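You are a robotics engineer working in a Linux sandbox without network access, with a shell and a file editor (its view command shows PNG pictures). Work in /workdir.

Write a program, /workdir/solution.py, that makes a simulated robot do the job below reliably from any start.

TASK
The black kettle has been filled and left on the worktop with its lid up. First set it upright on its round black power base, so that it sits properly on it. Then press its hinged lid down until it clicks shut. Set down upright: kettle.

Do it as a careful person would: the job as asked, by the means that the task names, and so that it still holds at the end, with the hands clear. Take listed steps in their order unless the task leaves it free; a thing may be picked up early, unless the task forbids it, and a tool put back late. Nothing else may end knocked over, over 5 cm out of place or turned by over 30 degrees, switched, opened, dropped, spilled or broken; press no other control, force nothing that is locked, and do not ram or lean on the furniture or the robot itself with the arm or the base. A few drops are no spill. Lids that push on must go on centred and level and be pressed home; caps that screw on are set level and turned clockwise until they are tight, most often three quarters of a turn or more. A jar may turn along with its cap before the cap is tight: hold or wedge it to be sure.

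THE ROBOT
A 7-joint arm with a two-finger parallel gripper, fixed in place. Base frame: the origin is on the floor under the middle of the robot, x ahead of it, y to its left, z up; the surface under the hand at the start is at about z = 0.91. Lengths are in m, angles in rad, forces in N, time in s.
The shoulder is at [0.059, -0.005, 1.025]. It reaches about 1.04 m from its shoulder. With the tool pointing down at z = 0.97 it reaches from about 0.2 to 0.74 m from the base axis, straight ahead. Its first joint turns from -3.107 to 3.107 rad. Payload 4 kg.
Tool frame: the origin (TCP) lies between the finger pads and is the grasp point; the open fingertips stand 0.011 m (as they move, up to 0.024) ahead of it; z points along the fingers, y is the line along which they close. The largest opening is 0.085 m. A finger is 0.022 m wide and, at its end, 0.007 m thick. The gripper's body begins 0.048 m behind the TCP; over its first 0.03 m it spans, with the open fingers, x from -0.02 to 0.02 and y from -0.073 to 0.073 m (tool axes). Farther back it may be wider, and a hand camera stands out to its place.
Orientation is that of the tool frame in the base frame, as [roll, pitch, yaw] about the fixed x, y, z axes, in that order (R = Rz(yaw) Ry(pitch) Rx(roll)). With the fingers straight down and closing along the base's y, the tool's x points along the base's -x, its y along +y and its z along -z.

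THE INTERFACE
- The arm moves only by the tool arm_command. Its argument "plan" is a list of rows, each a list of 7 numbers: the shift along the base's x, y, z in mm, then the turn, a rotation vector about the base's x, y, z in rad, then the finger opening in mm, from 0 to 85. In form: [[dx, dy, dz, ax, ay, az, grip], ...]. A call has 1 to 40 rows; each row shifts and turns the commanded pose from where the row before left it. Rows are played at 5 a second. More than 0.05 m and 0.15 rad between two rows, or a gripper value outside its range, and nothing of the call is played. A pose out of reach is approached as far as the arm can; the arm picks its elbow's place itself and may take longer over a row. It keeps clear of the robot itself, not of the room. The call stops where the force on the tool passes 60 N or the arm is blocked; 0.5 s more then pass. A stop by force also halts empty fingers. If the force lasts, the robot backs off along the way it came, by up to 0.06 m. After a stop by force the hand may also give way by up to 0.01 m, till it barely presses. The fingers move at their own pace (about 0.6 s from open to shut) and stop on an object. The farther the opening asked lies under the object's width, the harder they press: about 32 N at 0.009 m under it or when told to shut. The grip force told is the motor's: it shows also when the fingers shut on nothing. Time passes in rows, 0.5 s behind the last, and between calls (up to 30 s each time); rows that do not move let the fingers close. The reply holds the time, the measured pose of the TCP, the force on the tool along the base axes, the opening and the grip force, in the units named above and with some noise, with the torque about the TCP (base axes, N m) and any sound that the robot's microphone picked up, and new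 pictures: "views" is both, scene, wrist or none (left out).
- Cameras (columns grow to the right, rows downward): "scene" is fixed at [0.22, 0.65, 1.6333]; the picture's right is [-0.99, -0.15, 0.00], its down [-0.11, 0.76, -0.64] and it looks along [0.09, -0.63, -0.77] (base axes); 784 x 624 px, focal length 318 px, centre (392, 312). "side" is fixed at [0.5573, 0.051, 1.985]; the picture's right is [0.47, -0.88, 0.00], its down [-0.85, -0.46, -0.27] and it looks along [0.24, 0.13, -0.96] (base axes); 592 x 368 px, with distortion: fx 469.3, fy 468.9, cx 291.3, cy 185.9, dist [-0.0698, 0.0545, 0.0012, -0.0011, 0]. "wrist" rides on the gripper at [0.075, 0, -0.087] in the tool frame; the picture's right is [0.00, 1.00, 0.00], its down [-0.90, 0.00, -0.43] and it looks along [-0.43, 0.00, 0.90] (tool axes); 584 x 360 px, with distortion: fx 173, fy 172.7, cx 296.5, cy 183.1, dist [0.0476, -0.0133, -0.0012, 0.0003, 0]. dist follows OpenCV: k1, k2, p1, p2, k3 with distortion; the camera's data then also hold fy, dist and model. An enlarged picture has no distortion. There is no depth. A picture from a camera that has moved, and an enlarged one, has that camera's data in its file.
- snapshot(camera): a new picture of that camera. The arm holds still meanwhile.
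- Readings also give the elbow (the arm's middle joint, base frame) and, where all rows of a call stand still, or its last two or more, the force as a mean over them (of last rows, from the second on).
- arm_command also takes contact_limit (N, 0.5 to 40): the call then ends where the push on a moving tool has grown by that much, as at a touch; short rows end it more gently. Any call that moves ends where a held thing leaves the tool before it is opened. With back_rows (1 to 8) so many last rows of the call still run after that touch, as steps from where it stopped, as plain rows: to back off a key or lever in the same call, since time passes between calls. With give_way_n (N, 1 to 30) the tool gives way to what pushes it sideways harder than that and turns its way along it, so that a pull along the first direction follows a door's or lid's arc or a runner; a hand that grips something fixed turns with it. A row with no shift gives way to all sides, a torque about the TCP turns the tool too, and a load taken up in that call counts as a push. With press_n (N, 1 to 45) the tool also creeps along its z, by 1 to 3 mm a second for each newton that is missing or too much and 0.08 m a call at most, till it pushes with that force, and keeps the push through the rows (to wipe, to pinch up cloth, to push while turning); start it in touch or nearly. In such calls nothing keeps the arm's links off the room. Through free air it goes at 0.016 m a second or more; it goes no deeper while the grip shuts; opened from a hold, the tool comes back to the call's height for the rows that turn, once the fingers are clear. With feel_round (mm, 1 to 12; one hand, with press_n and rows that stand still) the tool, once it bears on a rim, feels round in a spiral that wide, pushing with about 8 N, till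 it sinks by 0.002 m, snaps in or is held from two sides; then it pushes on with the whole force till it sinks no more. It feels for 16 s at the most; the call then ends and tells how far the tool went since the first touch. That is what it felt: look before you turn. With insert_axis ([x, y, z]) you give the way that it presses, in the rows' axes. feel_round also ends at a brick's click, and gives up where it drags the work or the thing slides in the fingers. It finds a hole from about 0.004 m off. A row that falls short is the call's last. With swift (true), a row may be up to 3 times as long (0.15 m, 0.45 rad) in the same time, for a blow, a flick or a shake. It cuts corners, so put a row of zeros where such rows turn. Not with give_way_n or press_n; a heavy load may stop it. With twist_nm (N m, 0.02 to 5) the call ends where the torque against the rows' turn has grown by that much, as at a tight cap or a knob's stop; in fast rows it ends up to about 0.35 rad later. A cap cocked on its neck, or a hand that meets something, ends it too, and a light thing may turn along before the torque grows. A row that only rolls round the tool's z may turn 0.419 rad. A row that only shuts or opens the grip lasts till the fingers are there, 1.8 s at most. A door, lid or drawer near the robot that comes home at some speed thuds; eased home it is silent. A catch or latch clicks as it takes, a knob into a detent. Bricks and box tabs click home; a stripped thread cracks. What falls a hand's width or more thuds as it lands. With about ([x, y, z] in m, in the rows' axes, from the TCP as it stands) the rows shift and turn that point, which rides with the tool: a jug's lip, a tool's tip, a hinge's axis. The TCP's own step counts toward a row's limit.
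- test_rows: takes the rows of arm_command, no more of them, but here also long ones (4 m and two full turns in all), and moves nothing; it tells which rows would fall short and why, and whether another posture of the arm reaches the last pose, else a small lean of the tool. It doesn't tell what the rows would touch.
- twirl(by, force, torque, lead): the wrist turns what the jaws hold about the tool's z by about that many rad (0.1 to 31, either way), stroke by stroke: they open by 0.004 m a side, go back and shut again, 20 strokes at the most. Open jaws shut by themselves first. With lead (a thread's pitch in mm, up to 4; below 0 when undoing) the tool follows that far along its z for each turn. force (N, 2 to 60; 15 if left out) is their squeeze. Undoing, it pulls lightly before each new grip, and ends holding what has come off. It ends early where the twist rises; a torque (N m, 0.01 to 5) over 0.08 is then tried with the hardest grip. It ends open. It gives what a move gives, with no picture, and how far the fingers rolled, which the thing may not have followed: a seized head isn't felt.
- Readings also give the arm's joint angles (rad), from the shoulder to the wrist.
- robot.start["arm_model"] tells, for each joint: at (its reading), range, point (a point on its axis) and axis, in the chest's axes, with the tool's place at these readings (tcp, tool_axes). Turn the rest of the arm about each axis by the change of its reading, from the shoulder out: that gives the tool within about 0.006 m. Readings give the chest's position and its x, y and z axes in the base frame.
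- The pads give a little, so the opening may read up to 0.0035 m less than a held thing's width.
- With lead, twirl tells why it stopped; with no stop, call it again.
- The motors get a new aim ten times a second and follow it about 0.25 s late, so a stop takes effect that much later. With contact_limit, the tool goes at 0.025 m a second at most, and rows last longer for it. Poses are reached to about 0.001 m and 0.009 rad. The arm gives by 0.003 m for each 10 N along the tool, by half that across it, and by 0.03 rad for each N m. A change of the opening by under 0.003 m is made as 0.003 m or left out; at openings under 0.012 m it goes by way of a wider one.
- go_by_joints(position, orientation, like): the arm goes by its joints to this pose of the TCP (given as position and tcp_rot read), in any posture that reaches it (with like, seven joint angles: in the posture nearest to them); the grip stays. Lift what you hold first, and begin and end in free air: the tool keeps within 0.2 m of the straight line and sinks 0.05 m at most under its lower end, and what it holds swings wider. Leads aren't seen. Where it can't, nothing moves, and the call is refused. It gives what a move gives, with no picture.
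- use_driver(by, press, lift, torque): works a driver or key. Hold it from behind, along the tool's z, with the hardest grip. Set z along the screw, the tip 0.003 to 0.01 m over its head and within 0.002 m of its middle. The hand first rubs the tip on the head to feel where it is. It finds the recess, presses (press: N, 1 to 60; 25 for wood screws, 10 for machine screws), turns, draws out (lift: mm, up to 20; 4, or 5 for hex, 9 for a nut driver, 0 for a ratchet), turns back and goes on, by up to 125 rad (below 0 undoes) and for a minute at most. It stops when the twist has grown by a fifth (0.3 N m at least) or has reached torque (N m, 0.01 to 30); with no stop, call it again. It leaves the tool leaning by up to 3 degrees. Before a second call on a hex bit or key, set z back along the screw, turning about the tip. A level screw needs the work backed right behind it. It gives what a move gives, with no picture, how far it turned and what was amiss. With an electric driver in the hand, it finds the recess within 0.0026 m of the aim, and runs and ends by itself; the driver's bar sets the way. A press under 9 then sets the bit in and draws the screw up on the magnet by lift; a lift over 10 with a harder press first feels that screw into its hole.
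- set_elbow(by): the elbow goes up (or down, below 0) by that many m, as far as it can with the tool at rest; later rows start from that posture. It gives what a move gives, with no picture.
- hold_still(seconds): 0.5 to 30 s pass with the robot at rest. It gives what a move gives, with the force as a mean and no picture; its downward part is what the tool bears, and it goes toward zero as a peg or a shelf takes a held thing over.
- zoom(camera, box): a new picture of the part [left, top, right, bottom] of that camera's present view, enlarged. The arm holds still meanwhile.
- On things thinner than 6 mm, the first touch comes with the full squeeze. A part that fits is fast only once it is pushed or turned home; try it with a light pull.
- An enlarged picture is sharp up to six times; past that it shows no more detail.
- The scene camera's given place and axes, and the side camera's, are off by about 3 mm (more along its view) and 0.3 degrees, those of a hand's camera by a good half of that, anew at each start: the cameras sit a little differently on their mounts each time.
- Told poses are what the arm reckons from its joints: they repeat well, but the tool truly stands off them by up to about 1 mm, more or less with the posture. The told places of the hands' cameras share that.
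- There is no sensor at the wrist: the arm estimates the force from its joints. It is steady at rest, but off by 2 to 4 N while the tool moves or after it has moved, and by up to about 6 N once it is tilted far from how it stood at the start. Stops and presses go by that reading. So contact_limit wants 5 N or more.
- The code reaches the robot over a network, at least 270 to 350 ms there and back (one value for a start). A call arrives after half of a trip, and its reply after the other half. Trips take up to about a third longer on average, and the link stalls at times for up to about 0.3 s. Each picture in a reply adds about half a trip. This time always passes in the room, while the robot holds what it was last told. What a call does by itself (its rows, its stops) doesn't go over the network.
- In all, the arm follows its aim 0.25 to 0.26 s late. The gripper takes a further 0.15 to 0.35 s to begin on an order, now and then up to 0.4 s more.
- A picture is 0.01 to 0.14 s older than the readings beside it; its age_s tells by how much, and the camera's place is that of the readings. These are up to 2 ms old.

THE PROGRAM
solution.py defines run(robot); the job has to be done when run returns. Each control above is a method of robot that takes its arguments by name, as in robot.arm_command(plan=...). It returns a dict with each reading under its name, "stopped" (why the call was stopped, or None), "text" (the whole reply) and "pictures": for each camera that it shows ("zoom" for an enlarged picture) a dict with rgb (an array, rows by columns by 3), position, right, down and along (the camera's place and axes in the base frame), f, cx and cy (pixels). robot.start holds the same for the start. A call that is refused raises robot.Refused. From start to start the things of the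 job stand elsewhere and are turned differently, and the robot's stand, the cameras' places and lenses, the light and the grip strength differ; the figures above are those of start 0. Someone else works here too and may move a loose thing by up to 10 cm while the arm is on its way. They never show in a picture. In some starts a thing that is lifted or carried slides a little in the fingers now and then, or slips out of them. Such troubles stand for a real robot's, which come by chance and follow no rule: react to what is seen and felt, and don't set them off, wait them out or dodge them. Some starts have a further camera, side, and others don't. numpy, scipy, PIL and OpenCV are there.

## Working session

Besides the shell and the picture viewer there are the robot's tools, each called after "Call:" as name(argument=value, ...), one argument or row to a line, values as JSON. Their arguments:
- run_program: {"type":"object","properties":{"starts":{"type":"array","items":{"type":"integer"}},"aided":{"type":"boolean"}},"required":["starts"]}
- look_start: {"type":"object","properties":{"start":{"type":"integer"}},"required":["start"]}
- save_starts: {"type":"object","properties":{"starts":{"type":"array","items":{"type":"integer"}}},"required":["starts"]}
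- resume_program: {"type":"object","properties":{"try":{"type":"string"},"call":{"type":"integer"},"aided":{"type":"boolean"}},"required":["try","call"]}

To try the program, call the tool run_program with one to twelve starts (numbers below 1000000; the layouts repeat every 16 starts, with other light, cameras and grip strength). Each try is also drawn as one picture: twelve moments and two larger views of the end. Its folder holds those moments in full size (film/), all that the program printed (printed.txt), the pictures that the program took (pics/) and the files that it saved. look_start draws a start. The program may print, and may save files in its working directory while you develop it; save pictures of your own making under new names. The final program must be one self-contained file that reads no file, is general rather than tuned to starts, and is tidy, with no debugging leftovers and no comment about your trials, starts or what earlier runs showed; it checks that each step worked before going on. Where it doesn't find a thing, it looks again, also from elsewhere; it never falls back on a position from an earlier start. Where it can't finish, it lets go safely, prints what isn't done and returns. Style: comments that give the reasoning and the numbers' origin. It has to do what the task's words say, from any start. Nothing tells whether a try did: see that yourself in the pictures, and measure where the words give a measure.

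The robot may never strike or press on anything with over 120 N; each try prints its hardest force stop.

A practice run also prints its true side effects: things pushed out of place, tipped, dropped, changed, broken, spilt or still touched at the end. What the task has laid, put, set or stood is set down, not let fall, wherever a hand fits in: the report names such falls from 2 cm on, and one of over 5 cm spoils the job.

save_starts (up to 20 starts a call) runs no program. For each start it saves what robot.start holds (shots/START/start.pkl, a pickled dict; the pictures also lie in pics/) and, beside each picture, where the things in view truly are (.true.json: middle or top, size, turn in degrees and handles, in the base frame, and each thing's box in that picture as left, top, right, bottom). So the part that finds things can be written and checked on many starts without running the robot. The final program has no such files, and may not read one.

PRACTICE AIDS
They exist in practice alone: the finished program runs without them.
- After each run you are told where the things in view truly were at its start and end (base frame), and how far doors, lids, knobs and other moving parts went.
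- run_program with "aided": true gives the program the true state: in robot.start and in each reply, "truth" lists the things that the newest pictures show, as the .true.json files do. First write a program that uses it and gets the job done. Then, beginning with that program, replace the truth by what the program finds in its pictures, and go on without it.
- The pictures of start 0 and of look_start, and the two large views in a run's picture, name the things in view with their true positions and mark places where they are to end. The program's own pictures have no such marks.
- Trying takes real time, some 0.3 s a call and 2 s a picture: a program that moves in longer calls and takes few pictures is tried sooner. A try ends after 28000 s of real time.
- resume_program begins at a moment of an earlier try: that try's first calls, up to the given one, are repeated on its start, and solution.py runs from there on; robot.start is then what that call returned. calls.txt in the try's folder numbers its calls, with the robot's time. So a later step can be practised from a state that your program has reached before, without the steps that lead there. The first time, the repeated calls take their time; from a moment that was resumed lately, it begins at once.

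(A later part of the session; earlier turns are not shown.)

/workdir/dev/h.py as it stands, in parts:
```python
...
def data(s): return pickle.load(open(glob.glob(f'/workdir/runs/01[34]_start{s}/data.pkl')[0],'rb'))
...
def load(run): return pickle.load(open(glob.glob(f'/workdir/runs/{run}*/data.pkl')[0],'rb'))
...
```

```bash
cd /workdir && cat src/d_find.py; cat dev/sag.py; cat dev/lg.py; cat dev/basemove.py; ls dev; ls runs | tail -30
```

```text
# ----------------------------------------------------------------------------------------------------------------------
# Finding the kettle, its base, the cord and the free worktop
# ----------------------------------------------------------------------------------------------------------------------

def contrast(view, inside, outside):
    """The step in tone between pairs of points, capped so that a whole outline outweighs a few strong edges."""
    rise = view.sample(view.project(outside)) - view.sample(view.project(inside))
    return np.nan_to_num(np.clip(rise, -0.3, 0.4)) * (view.depth(inside) > 0.02)


def likely_places(views, profile, grid, count):
    """The places on the grid where a dark, round thing shows best. The profile lists points of its outline as
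    degrees from the side that faces the camera, radius and height."""
    angle, radius, height = np.array(profile, float).T
    places, score = grid[..., None, :], np.zeros(grid.shape[:2])
    for view in views:
        outward = level(bearing(view.eye - places) + deg(angle))
        edge = places + radius[:, None] * outward + height[:, None] * UP
        sight = unit(view.eye - edge)
        across = 0.011 * unit(outward - sight * (outward * sight).sum(-1, keepdims=True))  # just over a grid step
        score += contrast(view, edge - across, edge + across).mean(-1)
    peaks = np.argwhere(score == ndimage.maximum_filter(score, 7))
    return grid[tuple(peaks[np.argsort(-score[tuple(peaks.T)])[:count]].T)]


def best_match(views, candidates, shifts, width):
    """The candidate whose outline, at the best of the shifts, has most contrast over this width to either side."""
    scores = []
    for thing in candidates:
        score = np.zeros(len(shifts))
        for view in views:
            points, normals, _ = outline(view, [thing], 1.7 * width)
            moved, across = points + shifts[:, None], width * normals @ view.axes[:2]
            score += contrast(view, moved - across, moved + across).sum(1) / (len(points) + 10)
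        thing.foot = thing.foot + shifts[score.argmax()]
        scores.append(score.max())
    return candidates[np.argmax(scores)]


def search_base(views, grid, kettle):
    """The best fit of the base on the grid. Its outline is its lower edge in front and its rim behind."""
    profile = [(a, 0.09, RIM * (abs(a) > 90)) for a in range(-180, 180, 15)]
    guesses = [Thing(base_parts(), place, np.eye(3)) for place in likely_places(views, profile, grid, 5)]
    return best_fit(guesses, LYING, views, [kettle])


def kettle_at(foot, yaw, lid, base):
    """The kettle as it would rest here: on the worktop, in the seat, on the rim, or propped against the rim."""
    away = np.inf if base is None else apart(foot, base.foot)
    height, axes = 0.0, turn(yaw * UP)
    if away < 0.09:
        height = SEAT if away < IN_SEAT else RIM
    elif away < FOOT + 0.088:
        tilt = np.arctan2(RIM, away + FOOT - 0.088)  # the foot's far edge is on the worktop, the rim (0.088) under it
        height, axes = FOOT * np.sin(tilt), turn(tilt * level(bearing(foot - base.foot) + np.pi / 2)) @ axes
    return Thing(kettle_parts(lid), np.r_[foot[:2], TOP + height], axes)


def refit(kettle, views, base):
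    """Fits a kettle that is at rest, with the freedom that its place leaves it."""
    if kettle.foot[2] < TOP + 0.001:
        return fit([kettle], [STANDING], views)
    skews = fit([kettle], [RAISED], views, [base], NARROW)
    return skews if kettle.support > FOUND else fit([kettle], [RAISED], views, [base])  # it may lean far


def search_kettle(views, grid, lid, base, last=None):
    """The best fit of the kettle on the grid: first its round body, then the way the handle points, then all of it."""
    profile = [(a, 0.079 - 0.1 * z, z) for a in (-90, 90) for z in np.linspace(0.02, 0.18, 7)]  # the tapering sides
    profile += [(a, FOOT, 0) for a in range(-60, 61, 20)] + [(a, 0.06, 0.196) for a in range(120, 241, 30)]
    shifts, yaws = box(*[np.linspace(-0.02, 0.02, 9)] * 2, [0]), deg(np.arange(0, 360, 10))
    if base is not None:
        grid = grid + RIM * UP * (apart(grid, base.foot) < 0.13)[..., None]  # about there the base lifts it
    guesses = [best_match(views, [kettle_at(place, yaw, lid, base) for yaw in yaws], shifts, 0.006)
               for place in likely_places(views, profile, grid, 3)]
    if last is not None:
        guesses.append(kettle_at(last.foot, last.yaw, lid, base))
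    for guess in guesses:
        refit(guess, views, base)
    return max(guesses, key=lambda guess: guess.support)


Cord = namedtuple('Cord', 'point across loose')


def cord_on_seat(view, base, kettle):
    """The base's cord, if it lies on the seat: a point on its nearer half, the direction across it, and whether it
    is loose. A loose cord shows all the way over the seat; one that breaks off is caught in the base."""
    grid = plane(base.foot + SEAT * UP, 0.07, 0.001)
    edges = ndimage.gaussian_gradient_magnitude(view.sample(view.project(grid), view.shades[..., 1]), 1.2)
    # Within 6 cm of its middle a bare seat is evenly shaded, and grain seldom makes a slope of 6 % per mm.
    seat = (apart(grid, base.foot) < 0.06) & np.isfinite(edges) & ~view.hides(kettle, grid)
    points = grid[seat & (edges > 0.06)]
    if len(points) < 150:  # in mm2: 2.5 cm of a 6 mm cord
        return None
    along = np.linalg.eigh(np.cov(points.T))[1][:, -1]
    across = np.cross(UP, along)
    line = grid[seat & (abs((grid - points.mean(0)) @ across) < 0.002)]
    unseen = np.setdiff1d(np.round(1000 * line @ along), np.round(1000 * points @ along))  # whole mm along that line
    nearer = points[apart(points, 0) <= np.median(apart(points, 0))]
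    return Cord(nearer.mean(0), across, len(unseen) < 20)  # a bend or a dull stretch hides less than that


class Worktop:
    """A map, in cells of 1 cm, of where bare worktop shows round the base. Each view has a vote on each cell."""

    def __init__(self, views, base, kettle):
        grid = plane(base.foot, 0.6)
        away = apart(grid, base.foot)
        votes = np.zeros(away.shape)
        for view in views:
            pixels = view.project(grid)
            red, green, blue = (view.sample(pixels, view.shades[..., k]) for k in range(3))
            seen = np.isfinite(red) & (view.depth(grid) > 0.05) & ~view.hides(kettle, grid)
            colour = np.stack([red, red - green, green - blue], -1)
            usual = colour[seen & (away > 0.1) & (away < 0.25)]
            if len(usual) > 200:
                for k in (0, 1):  # the lighter and redder quarter of what surrounds the base is surely worktop
                    usual = usual[usual[:, k] >= np.median(usual[:, k])]
                off = colour - np.median(usual, 0)
                # Toaster, hob and pans are darker than a shadow on it (0.58 as bright); the tiles are yellower.
                votes += seen * np.where((off[..., 0] > -0.55) & (off[..., 2] - off[..., 1] < 0.13), 1, -1)
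        free = ndimage.median_filter((votes > 0) | (away < 0.1) | (apart(grid, kettle.foot) < 0.14), 5)
        self.room = 0.01 * (ndimage.distance_transform_edt(free) - ndimage.distance_transform_edt(~free))
        self.corner = grid[0, 0]

    def clearance(self, points):
        """The distance of each point from what isn't worktop; below 0 where it is over such a thing."""
        cells = (points - self.corner)[..., :2] / 0.01
        return ndimage.map_coordinates(self.room, np.moveaxis(cells, -1, 0), order=1, mode='nearest')
import sys,re,glob
run=sys.argv[1]; t0,t1=(float(x) for x in sys.argv[2:4]) if len(sys.argv)>3 else (0,1e9); R=float(sys.argv[4]) if len(sys.argv)>4 else 75; t=0; near=False
for l in open(glob.glob('/workdir/runs/%s*/log.txt'%run)[0]):
    m=re.match(r'\s*([\d.]+) ',l)
    if m: t=float(m.group(1))
    if not t0<=t<=t1: continue
    c=re.sub(r'\[ ','[',re.sub(' +',' ',l)).strip()
    if 'route' in l or 'STOP' in l or 'lost' in l or 'REFUSED' in l: print('  ',re.sub(r'stopped in row \d+: ','',c)[:60])
    if c.startswith('elbow') and near: print('  ',re.sub(r'\[[^\]]*\] \[','[',c,count=1))
    if ' hold ' not in l and ' down ' not in l: continue
    g=lambda p: (re.search(p,c) or [0,''])[1]
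    kb=[int(x) for x in g(r'T k-b\[([^\]]*)\]').split()]; near=(kb[0]**2+kb[1]**2)**.5<=R
    if near or ' down ' in l: print(c[:10],'y'+g(r' y(-?\d+)'),'s'+g(r' s([\d.]+)'),'eK'+g(r'eK(\[[^\]]*\])'),'eB'+g(r'eB(\[[^\]]*\])'),'T',str(kb).replace(',',''),g(r'T k-b[^l]*ln(\[[^\]]*\])'),'by'+g(r'by(-?\d+)'),g(r'(F\[[^\]]*\])'),g(r' (g[\d./]+)'),'q3',(g(r'q\[(.*)\]').split()+['']*3)[2])
import sys,re,glob
# compact log: python3 dev/lg.py RUN [t0 t1]
f=glob.glob('/workdir/runs/%s*/log.txt'%sys.argv[1])[0]; t0,t1=(float(x) for x in sys.argv[2:4]) if len(sys.argv)>3 else (0,1e9); t=0
for l in open(f):
    if 'swing' in l: continue
    m=re.match(r'\s*([\d.]+) ',l)
    if m: t=float(m.group(1))
    if not t0<=t<=t1: continue
    l=re.sub(r' +',' ',l.rstrip()).replace('[ ','[').replace(' lid82','')
    l=re.sub(r'K \[[^\]]*\] (y-?\d+)',r'\1',l,count=1); l=re.sub(r' q\[.*','',l); l=re.sub(r'stopped in row \d+: ','',l)
    print(l[:60] if 'STOP' in l else l)
import pickle,glob,sys,numpy as np
for pat in sys.argv[1:]:
  for f in sorted(glob.glob(f'/workdir/runs/{pat}*/data.pkl')):
    D=[d for d in pickle.load(open(f,'rb')) if 'kettle base' in d['truth']]
    if not D: continue
    P=lambda b: np.array(b.get('top') or b['centre']); b0=P(D[0]['truth']['kettle base']); y0=D[0]['truth']['kettle base']['yaw']
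    out=[]; last=None
    for d in D:
        b=d['truth']['kettle base']; v=(int(1000*np.linalg.norm((P(b)-b0)[:2])),int(b['yaw']-y0))
        if v!=last: out.append('%.0f:%d/%d'%(d['time'],*v)); last=v
    print(f.split('/')[-2],' '.join(out))
b1.py
b2.py
b3.py
basemove.py
brief.py
build.sh
clr.py
cm.py
cm2.py
cm3.py
cm4.py
cordtop.py
e1.py
e2.py
e3.py
e4.py
e5.py
e6.py
e7.py
e8.py
final.sh
grips.py
h.py
hook.py
kin.py
lg.py
lib.py
lid.py
mos.py
ms.py
off.py
p1.py
q1.py
r1.py
regress.py
replan.py
rimfit.py
rimfit2.py
room.py
rp.py
s1.py
s2.py
s3.py
s4.py
s5.py
s6.py
s7.py
sag.py
shape0.py
shifted.py
show.sh
sim.py
sub.py
sweep.sh
t1.py
t10.py
t11.py
t12.py
t2.py
t3.py
t4.py
t5.py
t6.py
t7.py
t8.py
t9.py
tri.py
tri2.py
u1.py
u2.py
u3.py
u4.py
u5.py
u6.py
v13.py
vg.py
x1.py
x2.py
x3.py
x4.py
x_cord.py
x_moved.py
x_nolid.py
x_peek.py
x_pinch.py
x_press.py
x_trouble.py
x_twist.py
x_wrist.py
055_start221
056_start224
057_start112
057_start125
057_start221
057_start224
058_start305
058_start306
058_start307
058_start308
058_start309
058_start310
058_start311
058_start312
059_start313
059_start314
059_start315
059_start316
059_start317
059_start318
059_start319
059_start320
060_start317
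061_start306
061_start317
062_start125
062_start221
062_start317
063_start125
063_start317
```

```bash
cd /workdir && cat dev/hook.py; python3 dev/sag.py 063_start317 0 330 400 | cut -c1-170
```

```text
# ---- development only ----
import pickle as _pk
np.set_printoptions(precision=1, suppress=True, linewidth=200)
_T = {}
_LOG = []
def _p(*a): _LOG.append(' '.join(str(x) for x in a))
_call, _view = Arm.call, Arm.view
_SAVED = []
def _fk(m, q, chest):
    R = np.eye(3); t = np.zeros(3); P = []
    for i in range(7):
        p = np.array(m['point'][i]) + chest; P.append(R @ p + t)
        r = turn(unit(np.array(m['axis'][i])) * (q[i] - m['at'][i])); t = t + R @ (p - r @ p); R = R @ r
    return R @ (np.array(m['tcp']) + chest) + t, R @ np.array(m['tool_axes']).T, P
def _c(self, control, **kw):
    q0 = np.array(self.reading['joint angles']); p0 = self.tcp; e0 = self.reading['elbow'][2]
    try: r = _call(self, control, **kw)
    except self.robot.Refused as e:
        _p('   REFUSED', control, e, np.round(kw.get('position', 0), 2).tolist(), np.round(kw.get('like', 0), 2).tolist()); raise
    if control == 'set_elbow': _p('   elbow', round(kw['by'], 3), q0, np.array(r['joint angles']), 'dz', round(r['elbow'][2] - e0, 3), 'tcp', (self.tcp - p0) * 1000, r['time'])
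    if control == 'go_by_joints':
        q1 = np.array(r['joint angles']); pts = []
        for s in np.linspace(0, 1, 15):
            p, R, P = _fk(self.robot.start['arm_model'], q0 + s * (q1 - q0), np.array(self.robot.start['chest position']))
            pts += [np.vstack(hand_parts(0.085)) @ R.T + p]
        pts = np.vstack(pts); far = apart(pts, 0) > 0.42
        _p('   swing', q0, q1, 'far top %.2f low %.2f' % (pts[far, 2].max(), pts[:, 2].min()))
    for t in r.get('truth') or []: _T.setdefault(t['name'], {}).update(t)
    if r.get('stopped'): _p('   STOP', r['stopped'][:90])
    for l in r['text'].splitlines():
        if l.startswith('heard'): _p('   ', l, r.get('time'))
    if control in ('zoom', 'snapshot'):
        _SAVED.append(dict(cam=kw['camera'], pic=r['pictures'].get('zoom') or r['pictures'][kw['camera']], p=self.tcp, R=self.axes, gap=self.reading['finger_gap'], elbow=self.reading['elbow'], time=self.reading['time'], truth=_pk.loads(_pk.dumps(_T))))
    return r
Arm.call = _c
def _true_kettle():
    k = _T['kettle']; l = _T['kettle lid']; c = np.array(k['centre'])
    R = Rotation.align_vectors([np.array(k['handles'][0]) - c, np.array(l['pivot']) - c, np.array(l['axis']) * 0.1], [[0.094, 0, 0.015], [0.030, 0, 0.101], [0, 0.1, 0]])[0].as_matrix()
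    return c - R @ [0.0315, 0, 0.098], R
def _lean(R):
    y = bearing(R[:, 0]); return np.degrees([R[:, 2] @ level(y), R[:, 2] @ level(y + np.pi / 2)])
def _log(self, tag, *a, seen=None, nudged=None):
    arm = self.arm; k, b = self.kettle, self.base; r = arm.reading
    if tag == '~base':
        b.support, b.seen = a; return
    if seen: k.support = seen.support
    s = '%5.1f %-9s %s' % (r['time'], tag, ' '.join(str(np.round(np.array(x) * 1.0, 2).tolist()) for x in a))
    if not a:
        s += 'K %s y%.0f ln%s s%.2f B s%.2f k-b%s' % ((k.foot * 1000).round().astype(int), np.degrees(k.yaw), _lean(k.axes), k.support, b.support, ((k.foot - b.foot) * 1000).round().astype(int))
        if 'kettle' in _T and 'kettle base' in _T:
            c, R = _true_kettle(); B = np.r_[(_T['kettle base'].get('top') or _T['kettle base']['centre'])[:2], TOP]
            s += ' | eK%s ey%.1f eB%s T k-b%s ln%s by%.0f lid%.0f' % (((k.foot - c) * 1000).round().astype(int), np.degrees(wrap(k.yaw - bearing(R[:, 0]))), ((b.foot - B)[:2] * 1000).round().astype(int), ((c - B) * 1000).round().astype(int), _lean(R), _T['kettle base']['yaw'], _T['kettle lid']['now'])
        s += ' n%d' % getattr(b, 'seen', 0) * (tag == 'hold') + ' | F%s g%.1f/%.0f' % (np.round(r['force']).astype(int), r['finger_gap'] * 1000, r['grip_force'])
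        if tag in ('ready', 'hold', 'swivelled', 'pushed'): s += ' q%s' % np.array(r['joint angles'])
    if _SAVED: _SAVED[-1].setdefault('tag', tag); _SAVED[-1].setdefault('skew', arm.scene_skew)
    _p(s)
Job.log = _log
_run = run
def run(robot):
    try: _run(robot)
    finally:
        _pk.dump(_SAVED, open('data.pkl', 'wb')); open('log.txt', 'w').write('\n'.join(_LOG) + '\n')
   23.3 route [-123.0, 169.0, 121.0] [-35.0, 48.0, 121.0] [5.0,
57.3 hold  y157 s0.56 eK[0 5 -2] eB[2 3] T [-178 306 2] [1.4 0.4] by52 F[1 4 1] g44.5/23 q3 -1.3
62.7 hold  y159 s0.52 eK[2 4 -1] eB[2 4] T [-175 310 42] [2. 1.2] by52 F[2 1 -13] g44.5/23 q3 -1.4
   elbow -0.026 [-1. 1. -1.4 1.7 0. 0.6 1.8] dz -0.002 tcp [0.1 -0.1 -0.2] 65.6
69.2 hold  y146 s0.45 eK[3 3 -1] eB[2 4] T [-155 261 39] [0.5 -0.4] by52 F[0 0 -15] g44.5/23 q3 -1.3
   elbow -0.061 [-1. 0.9 -1.3 1.8 -0. 0.4 1.7] dz 0.0 tcp [0. 0. 0.1] 73.3
77.0 hold  y132 s0.47 eK[3 4 -2] eB[3 4] T [-138 205 39] [0.3 -1.1] by52 F[1 2 -13] g43.9/23 q3 -1.2
   elbow -0.1 [-1. 1.1 -1.6 1.8 1.3 0.5 0.3] dz -0.112 tcp [0.1 0.1 -1.4] 82.3
85.6 hold  y123 s0.50 eK[5 6 -2] eB[3 4] T [-127 168 41] [1.2 -1.2] by52 F[0 2 -14] g43.9/22 q3 -1.4
   elbow -0.051 [-0.9 1. -1.6 1.8 1.6 0.6 -0.1] dz -0.049 tcp [0. -1. -0.2] 88.5
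91.1 hold  y122 s0.50 eK[4 6 -2] eB[3 3] T [-115 154 29] [1.8 -1.7] by52 F[-1 0 -14] g43.9/23 q3 -1.6
94.9 hold  y122 s0.46 eK[4 4 -2] eB[3 4] T [-104 138 28] [1.6 -2.2] by52 F[0 2 -13] g43.9/22 q3 -1.6
99.3 hold  y121 s0.43 eK[3 3 -1] eB[2 4] T [-94 122 30] [1.3 -1.8] by52 F[-2 4 -13] g43.9/22 q3 -1.6
102.9 hold y121 s0.42 eK[4 3 0] eB[3 4] T [-82 109 29] [1.1 -1.7] by52 F[1 4 -13] g43.9/22 q3 -1.6
106.5 hold y121 s0.40 eK[2 2 -1] eB[2 3] T [-70 95 27] [0.5 -1.6] by52 F[1 3 -13] g43.9/23 q3 -1.6
110.1 hold y120 s0.42 eK[1 1 0] eB[2 3] T [-59 79 28] [1.2 -1.2] by52 F[-1 2 -13] g43.9/22 q3 -1.7
113.7 hold y120 s0.51 eK[0 0 2] eB[2 4] T [-47 65 26] [0.2 -1.4] by52 F[0 2 -13] g43.9/22 q3 -1.7
117.3 hold y120 s0.50 eK[0 -2 2] eB[2 4] T [-34 53 24] [-1.2 -1. ] by52 F[0 3 -11] g43.9/22 q3 -1.8
121.5 hold y123 s0.52 eK[1 -1 0] eB[2 3] T [-17 47 27] [-0.7 0.4] by52 F[0 2 -12] g43.9/22 q3 -1.8
125.1 hold y119 s0.47 eK[-2 -1 1] eB[2 4] T [-7 34 27] [-0.3 0. ] by52 F[1 3 -16] g43.9/22 q3 -1.8
128.5 hold y123 s0.49 eK[-2 -1 2] eB[27 11] T [14 30 26] [0.2 0.3] by52 F[1 3 -14] g43.9/22 q3 -1.8
132.5 hold y117 s0.47 eK[-1 -1 2] eB[29 12] T [21 28 25] [-0. 0.6] by52 F[4 3 -14] g43.9/23 q3 -1.7
136.5 hold y111 s0.47 eK[-3 1 1] eB[29 12] T [26 21 25] [0.1 0.5] by52 F[0 2 -15] g43.9/22 q3 -1.6
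140.5 hold y104 s0.50 eK[-2 0 1] eB[29 12] T [29 17 26] [-0.2 0.8] by52 F[0 4 -12] g43.9/22 q3 -1.4
144.6 hold y97 s0.48 eK[-4 1 1] eB[29 12] T [34 11 23] [0.1 1.1] by52 F[0 4 -13] g43.9/22 q3 -1.3
   STOP the force on the tool changed by as much as was asked; 
148.2 down y97 s0.48 eK[-1 2 0] eB[29 12] T [33 10 25] [1.4 1.7] by52 F[1 4 -7] g43.9/21 q3 
   176.8 route [-129.0, 159.0, 116.0] [-21.0, 55.0, 116.0] [5.0
213.0 hold y94 s0.47 eK[-6 1 -1] eB[7 6] T [32 15 24] [0.6 5.8] by52 F[-1 5 1] g43.9/19 q3 -0.7
216.0 hold y96 s0.49 eK[-2 1 -3] eB[26 10] T [33 16 22] [-1.1 4.6] by52 F[-1 3 -10] g43.9/19 q3 -0.8
219.6 hold y94 s0.46 eK[-7 0 -2] eB[27 10] T [31 17 23] [-0.3 -0.5] by52 F[1 4 -9] g43.6/19 q3 -1.
223.0 hold y96 s0.50 eK[-7 -1 -3] eB[27 10] T [33 11 23] [-0.2 1.1] by52 F[2 3 -12] g43.6/20 q3 -1.
   STOP the force on the tool changed by as much as was asked; 
228.8 down y96 s0.50 eK[2 2 -6] eB[27 10] T [29 10 25] [2.2 3.3] by52 F[1 1 0] g43.6/18 q3 
   255.3 route [-129.0, 159.0, 121.0] [-21.0, 55.0, 121.0] [5.0
290.3 hold y92 s0.43 eK[-7 0 1] eB[0 2] T [29 17 24] [0.4 5.3] by52 F[1 4 1] g44.5/22 q3 -0.9
293.4 hold y91 s0.47 eK[-9 -3 2] eB[0 2] T [28 18 22] [-0.5 4.4] by52 F[1 3 -7] g43.9/21 q3 -0.9
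   elbow -0.021 [-0.6 1. -1. 1.3 1.7 0.3 -0.4] dz -0.02 tcp [0.5 -0.3 0.3] 296.0
298.7 hold y95 s0.46 eK[-12 -1 -1] eB[-1 1] T [24 7 25] [-1.2 3.5] by52 F[2 4 -14] g43.9/21 q3 -1.1
301.9 hold y97 s0.47 eK[-9 -2 -1] eB[0 2] T [16 6 28] [-0.8 3. ] by53 F[1 5 -14] g43.9/21 q3 -1.1
   STOP the force on the tool changed by as much as was asked; 
306.7 down y98 s0.47 eK[-9 0 -4] eB[0 2] T [19 6 21] [1. 3.6] by53 F[3 3 -6] g42.4/16 q3 
```

```bash
cd /workdir && python3 dev/sag.py 063_start125 0 1000 400 | cut -c1-170; python3 dev/basemove.py 062 063
```

```text
   22.7 route [-123.0, 169.0, 116.0] [-35.0, 48.0, 116.0] [5.0,
55.4 hold  y156 s0.59 eK[1 -3 0] eB[1 0] T [-180 306 2] [1.1 -0.1] by52 F[-2 0 2] g44.0/22 q3 -1.3
60.8 hold  y157 s0.60 eK[1 -2 -2] eB[1 -1] T [-177 307 41] [1.8 -0.6] by52 F[0 -2 -13] g44.5/22 q3 -1.4
   elbow -0.026 [-1. 1. -1.4 1.7 0. 0.6 1.8] dz 0.0 tcp [0.1 0.4 -0.2] 63.7
67.4 hold  y141 s0.63 eK[2 -2 -1] eB[2 -1] T [-160 254 39] [-1.1 0.1] by52 F[-2 -1 -13] g44.5/22 q3 -1.3
   elbow -0.05 [-1. 1. -1.5 1.8 0.5 0.4 1.2] dz -0.044 tcp [0.5 0.5 -0.9] 71.0
74.5 hold  y126 s0.65 eK[0 -2 -1] eB[2 -1] T [-138 207 41] [-0.3 0.5] by52 F[-1 -1 -12] g44.5/23 q3 -1.3
   elbow -0.069 [-1. 1.1 -1.6 1.8 1.4 0.4 0.2] dz -0.079 tcp [-0.4 0.1 -1.9] 79.0
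81.8 hold  y116 s0.67 eK[0 -1 -2] eB[1 0] T [-124 173 41] [-0.1 0.7] by52 F[-1 1 -13] g44.5/22 q3 -1.3
   elbow -0.052 [-0.9 1. -1.5 1.8 1.8 0.4 -0.3] dz -0.051 tcp [0.6 -1.1 -0.6] 84.8
87.2 hold  y116 s0.65 eK[0 -3 -1] eB[1 0] T [-112 160 29] [-0.5 0.7] by52 F[-2 0 -12] g44.5/21 q3 -1.5
91.7 hold  y116 s0.66 eK[1 -2 -1] eB[1 0] T [-101 143 28] [-0.9 0.4] by52 F[-2 0 -12] g44.5/22 q3 -1.5
95.4 hold  y116 s0.64 eK[2 -1 -3] eB[1 -1] T [-92 126 30] [-0.4 -0.1] by52 F[-2 1 -12] g44.5/21 q3 -1.5
99.1 hold  y116 s0.65 eK[1 -3 -3] eB[1 -1] T [-80 113 30] [-0.6 0.4] by52 F[-3 1 -12] g44.5/22 q3 -1.6
102.8 hold y116 s0.62 eK[1 -2 -3] eB[1 -1] T [-70 96 30] [-0.6 0.3] by52 F[-2 0 -14] g44.5/21 q3 -1.6
106.5 hold y117 s0.64 eK[1 -2 -4] eB[1 0] T [-55 82 30] [-0.2 0.9] by52 F[0 -1 -11] g44.5/22 q3 -1.6
110.2 hold y117 s0.65 eK[1 -3 -2] eB[1 0] T [-44 67 30] [-0.7 0.7] by52 F[0 0 -13] g44.5/22 q3 -1.6
113.8 hold y117 s0.61 eK[1 -1 -2] eB[1 0] T [-32 51 29] [-0.4 0.6] by52 F[-2 2 -14] g44.5/22 q3 -1.7
118.3 hold y117 s0.59 eK[2 -2 0] eB[3 0] T [-20 42 30] [-0.6 0.4] by52 F[0 1 -13] g44.5/22 q3 -1.7
121.8 hold y116 s0.56 eK[0 -1 0] eB[2 -2] T [-8 33 27] [-0.8 0.2] by52 F[-1 2 -12] g44.5/22 q3 -1.7
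125.6 hold y115 s0.56 eK[1 -1 -1] eB[2 -1] T [2 24 27] [-0.5 -0.6] by54 F[-2 3 -12] g44.5/22 q3 -1.7
129.5 hold y109 s0.57 eK[-2 -4 0] eB[2 -2] T [6 21 29] [-0.6 0.9] by54 F[-1 1 -13] g44.5/22 q3 -1.6
133.4 hold y105 s0.55 eK[-2 -1 -2] eB[2 -3] T [11 14 28] [-0.3 1.8] by54 F[-2 0 -14] g44.5/21 q3 -1.5
137.5 hold y100 s0.53 eK[-2 -2 -1] eB[2 -2] T [14 10 28] [-0.5 2.2] by56 F[1 3 -12] g44.5/21 q3 -1.3
141.6 hold y94 s0.53 eK[-1 -3 -1] eB[1 -1] T [9 10 28] [-0.2 1.7] by62 F[-1 3 -13] g44.5/22 q3 -1.2
145.3 hold y96 s0.54 eK[-1 -1 -1] eB[1 -1] T [7 8 28] [-0.8 1.1] by66 F[0 1 -12] g44.0/21 q3 -1.3
148.9 hold y98 s0.53 eK[-2 -1 -2] eB[-2 -1] T [6 6 29] [0.2 0.7] by70 F[1 4 -11] g44.0/21 q3 -1.3
   STOP the force on the tool changed by as much as was asked; 
153.8 down y98 s0.53 eK[3 0 -3] eB[-2 1] T [2 5 18] [1.6 0.6] by71 F[2 3 -8] g43.5/16 q3 
   STOP the force on the tool changed by as much as was asked; 
062_start125 13:0/0 90:1/1 120:3/3 136:4/4 140:12/11 144:17/14 209:17/15 217:25/22 220:28/31
062_start221 13:0/0 128:1/1 142:3/3 159:4/3
062_start317 13:0/0 109:1/1 112:14/11 120:16/13 123:21/16 127:24/19 146:24/20
063_start125 13:0/0 126:2/2 138:4/4 142:12/10 145:18/14 149:23/18 173:25/20
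063_start317 13:0/0 302:2/1 370:2/2 499:2/1 503:7/-1 506:24/-2 521:24/-3 525:25/-3 533:23/29 536:23/33 560:23/37
```

```bash
cd /workdir && python3 dev/sag.py 063_start317 306 560 400 | cut -c1-150; grep -n "hold " runs/063_start317/log.txt | sed -n '30,50p' | sed -E 's/.*(q\[.*)/\1/'
```

```text
306.7 down y98 s0.47 eK[-9 0 -4] eB[0 2] T [19 6 21] [1. 3.6] by53 F[3 3 -6] g42.4/16 q3 
   333.8 route [-129.0, 160.0, 116.0] [-21.0, 55.0, 116.0] [5.0
369.5 hold y95 s0.44 eK[-10 -1 2] eB[-1 2] T [11 6 21] [3.2 2.4] by54 F[2 2 0] g42.8/18 q3 -0.8
373.1 hold y95 s0.47 eK[-9 -3 3] eB[-1 2] T [9 8 30] [1.4 2.3] by54 F[0 6 -15] g43.2/19 q3 -0.9
   elbow -0.039 [-0.7 1. -1.1 1.3 1.6 0.3 -0.1] dz -0.043 tcp [1.5 -0.1 1.7] 376.1
380.6 hold y105 s0.44 eK[-5 -1 0] eB[-2 2] T [-19 48 45] [1.2 2.2] by54 F[0 1 -14] g43.6/20 q3 -1.2
385.8 hold y106 s0.46 eK[-4 -1 1] eB[-3 2] T [-67 92 38] [-0.7 1.2] by54 F[0 2 -14] g43.6/20 q3 -1.2
   elbow -0.051 [-0.9 1. -1.4 1.6 1.7 0.4 -0.3] dz -0.045 tcp [0.4 -1.3 1. ] 388.5
392.9 hold y112 s0.52 eK[-2 0 0] eB[-3 2] T [-104 135 37] [-0.3 0.4] by54 F[-1 2 -14] g43.6/21 q3 -1.4
397.1 hold y117 s0.51 eK[-1 0 -1] eB[-3 2] T [-127 163 39] [-0. 0.5] by54 F[-1 1 -13] g43.6/21 q3 -1.5
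   STOP the force on the tool changed by as much as was asked; 
404.1 down y117 s0.51 eK[-1 1 -1] eB[-3 2] T [-127 162 1] [0.7 0.6] by54 F[2 1 -9] g43.6/21 q3 
   429.7 route [-151.0, 145.0, 115.0] [-43.0, 41.0, 115.0] [5.0
462.2 hold y115 s0.53 eK[4 5 -2] eB[0 1] T [-130 161 2] [1.4 0.1] by54 F[1 1 0] g43.9/20 q3 -0.9
467.6 hold y117 s0.50 eK[5 3 0] eB[-1 2] T [-125 161 41] [2.1 0.5] by54 F[2 1 -14] g43.9/20 q3 -1.
   elbow -0.121 [-0.8 0.6 -1. 1.8 0.8 -0. 0.5] dz 0.0 tcp [0. 0.2 -0.3] 474.6
477.6 hold y118 s0.50 eK[5 3 0] eB[-1 2] T [-152 147 39] [0.7 -1.1] by54 F[-1 1 -14] g43.9/21 q3 -1.1
   elbow -0.12 [-1. 1.1 -1.6 1.9 1.7 0.6 -0.2] dz -0.129 tcp [0.5 -1.1 -0.2] 482.2
484.8 hold y117 s0.58 eK[0 0 3] eB[-1 2] T [-135 136 27] [0.7 -1.6] by54 F[0 1 -14] g43.9/21 q3 -1.6
488.4 hold y116 s0.53 eK[-1 -1 5] eB[-1 2] T [-126 123 23] [0.1 -1. ] by54 F[0 2 -11] g43.9/20 q3 -1.6
491.8 hold y114 s0.49 eK[-2 -1 6] eB[-1 2] T [-113 107 24] [1.1 -1.7] by54 F[1 3 -14] g43.9/21 q3 -1.6
495.2 hold y117 s0.48 eK[4 0 3] eB[-1 2] T [-97 94 24] [1.3 -2.3] by54 F[0 3 -9] g43.6/18 q3 -1.7
498.9 hold y114 s0.47 eK[6 1 3] eB[-1 1] T [-96 78 26] [-0.4 -3.9] by53 F[0 0 -10] g43.2/18 q3 -1.7
502.6 hold y113 s0.43 eK[6 1 3] eB[-2 2] T [-92 66 26] [0.3 -4.5] by51 F[-1 3 -8] g42.8/17 q3 -1.8
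506.4 hold y115 s0.43 eK[4 -1 3] eB[-18 7] T [-88 62 26] [-0.5 -4.2] by50 F[-4 2 -4] g42.8/18 q3 -1.8
   STOP the arm was blocked (upper arm on something outside); t
510.3 hold y119 s0.43 eK[4 0 2] eB[0 2] T [-68 55 27] [1.2 -2.2] by50 F[-1 1 -8] g42.0/17 q3 -1.9
514.2 hold y117 s0.45 eK[6 -1 3] eB[0 2] T [-54 49 25] [-0.7 -1.7] by50 F[-2 3 -8] g42.4/18 q3 -1.9
517.6 hold y116 s0.46 eK[3 -1 3] eB[0 2] T [-39 40 24] [-1.5 -2. ] by50 F[-5 6 -4] g42.4/17 q3 -1.9
521.1 hold y114 s0.44 eK[5 -4 5] eB[0 2] T [-27 32 25] [-1.7 -4.2] by49 F[-10 8 -2] g43.9/22 q3 -1.9
524.8 hold y104 s0.39 eK[-7 -8 9] eB[-1 2] T [-19 26 27] [-3.4 -6.8] by49 F[-17 13 5] g46.8/38 q3 -1.9
   STOP the arm was blocked (upper arm on something outside); t
527.4 hold y112 s0.45 eK[3 -5 5] eB[-1 3] T [-18 28 26] [-2.5 -4.7] by49 F[-8 7 -5] g46.4/37 q3 -1.9
533.0 hold y95 s0.49 eK[-6 -2 3] eB[2 3] T [20 9 23] [-0.2 2.3] by81 F[-2 5 -8] g43.2/19 q3 -1.6
536.5 hold y95 s0.51 eK[-4 -1 2] eB[1 2] T [10 3 24] [-0.4 1.7] by85 F[0 4 -8] g42.8/17 q3 -1.6
   STOP the force on the tool changed by as much as was asked; 
540.0 down y95 s0.51 eK[-6 0 0] eB[3 5] T [13 2 20] [2.3 2.4] by89 F[0 3 -7] g41.2/17 q3 
q[-0.7  0.9 -0.9  1.3  1.2  0.1  0. ]
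q[-0.8  1.  -1.2  1.4  1.4  0.3  0. ]
q[-0.8  0.9 -1.2  1.6  1.7  0.2 -0.3]
q[-0.9  1.  -1.4  1.8  1.7  0.4 -0.3]
q[-1.   1.  -1.5  1.8  1.8  0.4 -0.3]
q[-0.7  0.7 -0.9  1.9  0.7 -0.1  0.5]
q[-0.8  0.6 -1.   1.8  0.8 -0.   0.5]
q[-0.9  0.6 -1.1  1.9  0.7  0.   0.5]
q[-1.   1.1 -1.6  1.8  1.6  0.6 -0.1]
q[-1.   1.1 -1.6  1.8  1.6  0.6 -0. ]
q[-1.   1.2 -1.6  1.7  1.5  0.6  0.1]
q[-1.   1.2 -1.7  1.6  1.4  0.6  0.4]
q[-1.   1.3 -1.7  1.5  1.3  0.7  0.5]
q[-1.   1.4 -1.8  1.5  1.3  0.8  0.6]
q[-0.9  1.4 -1.8  1.3  1.2  0.8  0.8]
q[-0.9  1.4 -1.9  1.3  1.2  0.9  0.9]
q[-0.9  1.5 -1.9  1.2  1.2  0.9  1. ]
q[-0.9  1.5 -1.9  1.1  1.2  0.9  1. ]
q[-0.8  1.5 -1.9  1.   1.2  0.9  1.1]
q[-0.8  1.5 -1.9  0.9  1.1  1.   1.2]
q[-0.8  1.5 -1.9  1.   1.1  0.9  1.1]
```

```bash
cd /workdir && ls runs/063_start317 runs/063_start317/film; cat dev/u6.py; cat dev/mos.py
```

```text
runs/063_start317:
calls.txt
data.pkl
film
film.png
log.txt
pics
printed.txt
solution.py

runs/063_start317/film:
00_0s.png
01_35s.png
02_63s.png
03_100s.png
04_129s.png
05_178s.png
06_229s.png
07_312s.png
08_381s.png
09_506s.png
10_570s.png
11_627s.png
from u5 import *
def track2(run,seq):
    rng=np.random.default_rng(0); base=TB(seq[0][0]['truth']); out=[]; bias=rng.normal(0,0.002,3); last=None
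    for d,skew in seq:
        v=vw(d); v.mount_error=0.002; v.centre+=v.f*skew; K=tk6(d['truth']); K.foot=K.foot+bias; B=TB(d['truth'])
        n=best_fit([base.copy()],NUDGED,[v],[K]); 
        if n.support<FOUND and apart(K.foot,base.foot)<OVERLAP:
            g=best_fit([Thing(base.parts,base.foot+o,base.axes) for o in ring(0.018,0,6)],NUDGED,[v],[K])
            if g.support>FOUND:
                out.append('%-13s t%3.0f kb%3.0f old s%.2f n%3d e%4.1f | new s%.2f n%3d e%4.1f away%4.0f %s'%(run,d['time'],apart(K.foot,base.foot)*1000,n.support,n.seen,apart(base.foot,B.foot)*1000,g.support,g.seen,apart(g.foot,B.foot)*1000,(apart(K.foot,g.foot)-apart(K.foot,base.foot))*1000,'GOOD' if apart(g.foot,B.foot)<apart(base.foot,B.foot)-0.003 else 'bad' if apart(g.foot,B.foot)>0.008 else ''))
                if apart(g.foot,B.foot)<0.009: n=g
        if n.support>FOUND: base.foot=n.foot
    return out
def job(run):
    try: S=seqs(run)
    except Exception as e: return []
    return sum([track2(run,s) for s in S],[])
if __name__=='__main__':
    runs=sorted(p.split('/')[-2] for p in glob.glob('/workdir/runs/0[456]*/data.pkl') if int(p.split('/')[-2][:3])>42)
    with Pool(2) as P:
        for L in P.imap(job,runs):
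            for l in L: print(l)
import sys,cv2,numpy as np
def mosaic(ims,nc,W=1800,g=0.7,out='/workdir/m.png',labels=None):
    w=W//nc; L=[]
    for i,im in enumerate(ims):
        im=(255*(im/255.)**g).astype(np.uint8); sc=w/im.shape[1]
        if im.shape[0]*sc>w: sc=w/im.shape[0]
        im=cv2.resize(im,None,fx=sc,fy=sc,interpolation=cv2.INTER_AREA if sc<1 else cv2.INTER_CUBIC)
        if labels: cv2.putText(im,str(labels[i]),(4,18),0,0.6,(0,255,255),2)
        L.append(im)
    while len(L)%nc: L.append(L[0][:1]*0)
    rows=[]
    for i in range(0,len(L),nc):
        H=max(x.shape[0] for x in L[i:i+nc]); rows.append(np.hstack([np.pad(x[:,:w],((0,H-x.shape[0]),(0,max(0,w-x.shape[1])),(0,0))) for x in L[i:i+nc]]))
    cv2.imwrite(out,np.vstack(rows))
if __name__=='__main__':
    nc=int(sys.argv[1]); fs=sys.argv[2:]
    mosaic([cv2.imread(f) for f in fs],nc,labels=[f.split('/')[-3][4:]+' '+f.split('/')[-1][:-4] if f.count('/')>1 else f for f in fs])
```

```bash
cd /workdir && python3 dev/mos.py 3 runs/063_start317/film/03_100s.png runs/063_start317/film/04_129s.png runs/063_start317/film/09_506s.png
```

```text
(no output)
```

View /workdir/m.png

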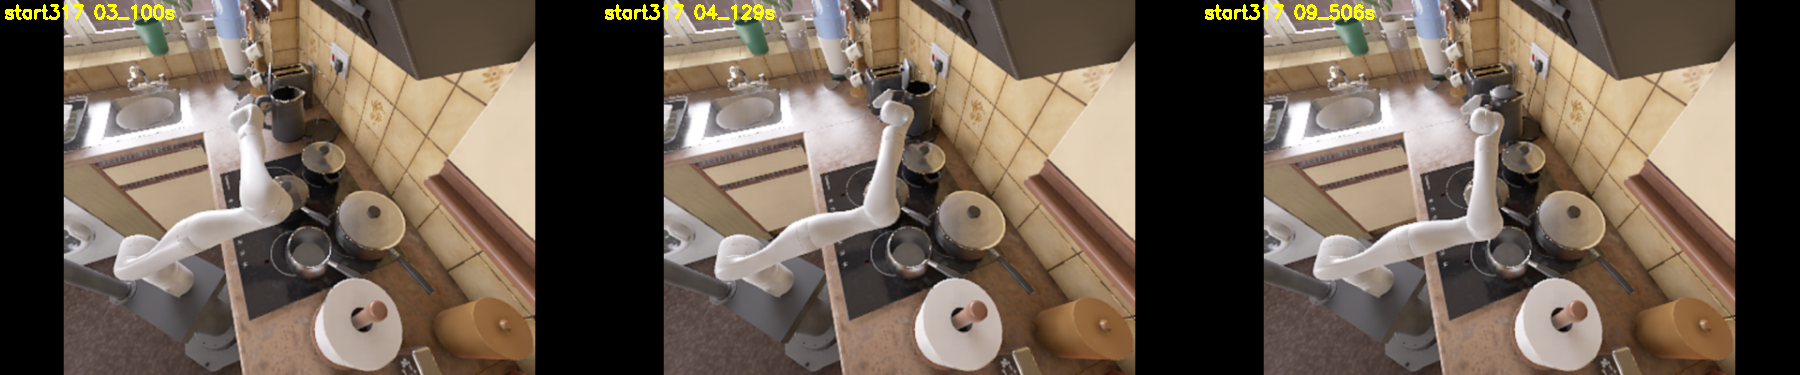

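```bash
cd /workdir && cat > dev/elb.py <<'E'
import pickle,glob,sys,numpy as np
S=np.array([0.059,-0.005,1.025])
def swivel(d,sh):
    w=d['p']-0.33*d['R'][:,2]
    return w
if __name__=='__main__':
  for pat in sys.argv[1:]:
    for f in sorted(glob.glob(f'/workdir/runs/{pat}*/data.pkl')):
        D=pickle.load(open(f,'rb')); out=[]
        for d in D:
            if d['cam']!='scene' : continue
            w=d['p']-HAND*d['R'][:,2] if (HAND:=0.313) else 0
            a=(w-S)/np.linalg.norm(w-S); e=np.array(d['elbow'])-S; e-=a*(e@a); up=np.array([0,0,1.])-a*a[2]; up/=np.linalg.norm(up)
            ang=np.degrees(np.arctan2(np.cross(up,e)@a,up@e))
            if d.get('tag')=='hold': out.append('%.0f:%.0f°/%.0f'%(d['time'],ang,1000*d['elbow'][2]))
        print(f.split('/')[-2],' '.join(out))
E
python3 - <<'E'
import pickle,numpy as np
s=pickle.load(open(sorted(__import__('glob').glob('/workdir/shots/*/start.pkl'))[0],'rb'))
m=s['arm_model']; P=np.array(m['point']); print(np.linalg.norm(np.diff([P[1],P[3],P[5],m['tcp']],axis=0),axis=1), P[1]+s['chest position'])
E
python3 dev/elb.py 063 062
```

```text
[0.4207147  0.31439838 0.30950003] [ 0.0592 -0.0054  1.0249]
063_start125 55:60°/1249 61:60°/1271 67:54°/1295 74:49°/1314 82:54°/1297 87:67°/1239 92:70°/1221 95:72°/1210 99:76°/1193 103:79°/1175 106:83°/1157 110:85°/1150 114:86°/1145 118:87°/1139 122:89°/1132 126:91°/1123 130:84°/1148 133:76°/1177 138:67°/1210 142:61°/1230 145:62°/1229 149:63°/1228
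063_start317 57:60°/1250 63:59°/1271 69:52°/1306 77:42°/1345 86:57°/1296 91:70°/1236 95:72°/1223 99:75°/1209 103:79°/1190 106:82°/1174 110:84°/1160 114:89°/1139 117:93°/1121 122:95°/1112 125:94°/1115 128:98°/1105 132:91°/1126 136:83°/1156 140:74°/1185 145:68°/1203 213:34°/1282 216:37°/1276 220:48°/1251 223:51°/1242 290:42°/1267 293:43°/1266 299:53°/1247 302:53°/1254 370:36°/1286 373:39°/1284 381:56°/1260 386:50°/1296 393:64°/1254 397:64°/1259 462:30°/1356 468:33°/1366 478:36°/1365 485:73°/1227 488:74°/1217 492:76°/1201 495:82°/1172 499:88°/1147 503:93°/1121 506:99°/1096 510:101°/1083 514:105°/1069 518:106°/1071 521:106°/1073 525:108°/1069 527:107°/1066 533:88°/1106 536:89°/1107
062_start125 61:60°/1270 66:54°/1296 71:44°/1331 75:36°/1358 79:38°/1343 82:40°/1334 86:45°/1311 90:41°/1332 93:43°/1318 96:46°/1302 100:46°/1297 104:43°/1308 108:39°/1316 112:38°/1313 116:39°/1302 120:42°/1287 123:36°/1303 127:22°/1330 131:10°/1336 136:-5°/1333 140:-4°/1347 144:-1°/1362 209:57°/1238 213:50°/1263 217:59°/1230 220:61°/1223
062_start221 62:60°/1268 67:53°/1300 72:43°/1337 77:36°/1357 81:38°/1343 84:40°/1331 88:42°/1321 92:44°/1308 95:47°/1294 99:49°/1281 104:49°/1277 108:47°/1280 112:45°/1279 116:45°/1275 120:47°/1260 124:41°/1281 128:33°/1302 133:22°/1324 138:1°/1339 142:1°/1354
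062_start317 60:4°/1394 65:3°/1398 70:3°/1401 74:3°/1395 79:2°/1389 82:2°/1384 85:2°/1378 89:1°/1373 92:1°/1369 95:-1°/1366 99:-2°/1363 103:-3°/1359 106:-3°/1351 109:-3°/1338 112:-2°/1323 116:-1°/1330 120:-2°/1331 123:-4°/1329 127:-4°/1327
```

```bash
cd /workdir/dev && timeout 560 python3 u6.py 2>&1 | tail -50
```

```text
044_start14   t 79 kb 87 old s0.07 n 47 e41.7 | new s0.40 n 53 e18.2 away  24 GOOD
044_start14   t182 kb 69 old s0.30 n 34 e31.2 | new s0.43 n 32 e14.5 away  17 GOOD
044_start14   t185 kb 34 old s0.29 n 39 e38.4 | new s0.37 n 37 e34.9 away   2 GOOD
044_start45   t 69 kb138 old s0.00 n  0 e 3.0 | new s0.39 n  9 e10.8 away  -6 bad
045_start14   t 85 kb 60 old s0.00 n  0 e 3.7 | new s0.55 n 38 e30.6 away -22 bad
045_start14   t 88 kb 44 old s0.23 n 12 e 3.7 | new s0.55 n 38 e23.2 away  -7 bad
045_start61   t 78 kb154 old s0.00 n  0 e 3.9 | new s0.32 n 10 e20.5 away  -6 bad
045_start61   t 84 kb116 old s0.08 n  2 e 3.9 | new s0.34 n 13 e22.1 away -17 bad
045_start61   t 88 kb 98 old s0.23 n  7 e 3.9 | new s0.38 n 17 e14.2 away  -7 bad
045_start62   t 81 kb 61 old s0.00 n  0 e 2.9 | new s0.35 n 11 e22.7 away -11 bad
045_start62   t 84 kb 45 old s0.23 n 18 e 4.0 | new s0.58 n 36 e22.4 away  -7 bad
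051_start40   t271 kb151 old s0.25 n 31 e15.4 | new s0.69 n 35 e 6.4 away  17 GOOD
051_start40   t274 kb146 old s0.25 n 33 e19.4 | new s0.72 n 36 e 8.5 away  21 GOOD
054_start221  t109 kb 48 old s0.22 n  4 e 3.8 | new s0.43 n 28 e 8.3 away -10 bad
054_start224  t289 kb156 old s0.00 n  0 e 6.8 | new s0.35 n  7 e10.0 away -17 bad
057_start125  t168 kb 98 old s0.00 n  0 e 3.4 | new s0.37 n 12 e12.9 away  -8 bad
057_start125  t171 kb 80 old s0.00 n  0 e 3.4 | new s0.37 n 11 e17.8 away  10 bad
057_start125  t174 kb 61 old s0.00 n  0 e 3.4 | new s0.41 n 39 e15.9 away -17 bad
057_start221  t117 kb 20 old s0.12 n 31 e21.4 | new s0.45 n 36 e 0.8 away  16 GOOD
057_start221  t215 kb168 old s0.26 n 25 e 2.3 | new s0.39 n 28 e23.5 away  19 bad
057_start221  t309 kb 97 old s0.21 n  4 e 1.5 | new s0.33 n 12 e 9.7 away  -8 bad
057_start221  t316 kb 61 old s0.27 n  9 e 1.5 | new s0.42 n 26 e23.1 away -24 bad
060_start317  t102 kb 21 old s0.24 n 56 e17.9 | new s0.42 n 62 e 3.2 away  15 GOOD
061_start317  t132 kb 12 old s0.19 n 65 e22.4 | new s0.36 n 61 e 7.5 away   6 GOOD
062_start221  t 92 kb138 old s0.25 n 35 e 4.6 | new s0.33 n 33 e20.2 away  16 bad
062_start221  t112 kb 47 old s0.30 n  8 e 5.9 | new s0.43 n 26 e 6.9 away -11 
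062_start317  t112 kb 19 old s0.19 n 59 e16.4 | new s0.35 n 62 e 5.5 away  14 GOOD
063_start125  t114 kb 61 old s0.24 n 13 e 1.4 | new s0.50 n 37 e15.0 away -16 bad
063_start317  t128 kb 29 old s0.26 n 44 e 4.4 | new s0.48 n 45 e29.7 away  -6 bad
063_start317  t140 kb 26 old s0.28 n 66 e 8.5 | new s0.57 n 65 e30.2 away -20 bad
063_start317  t506 kb 89 old s0.26 n 59 e19.6 | new s0.46 n 61 e 2.1 away  17 GOOD
```

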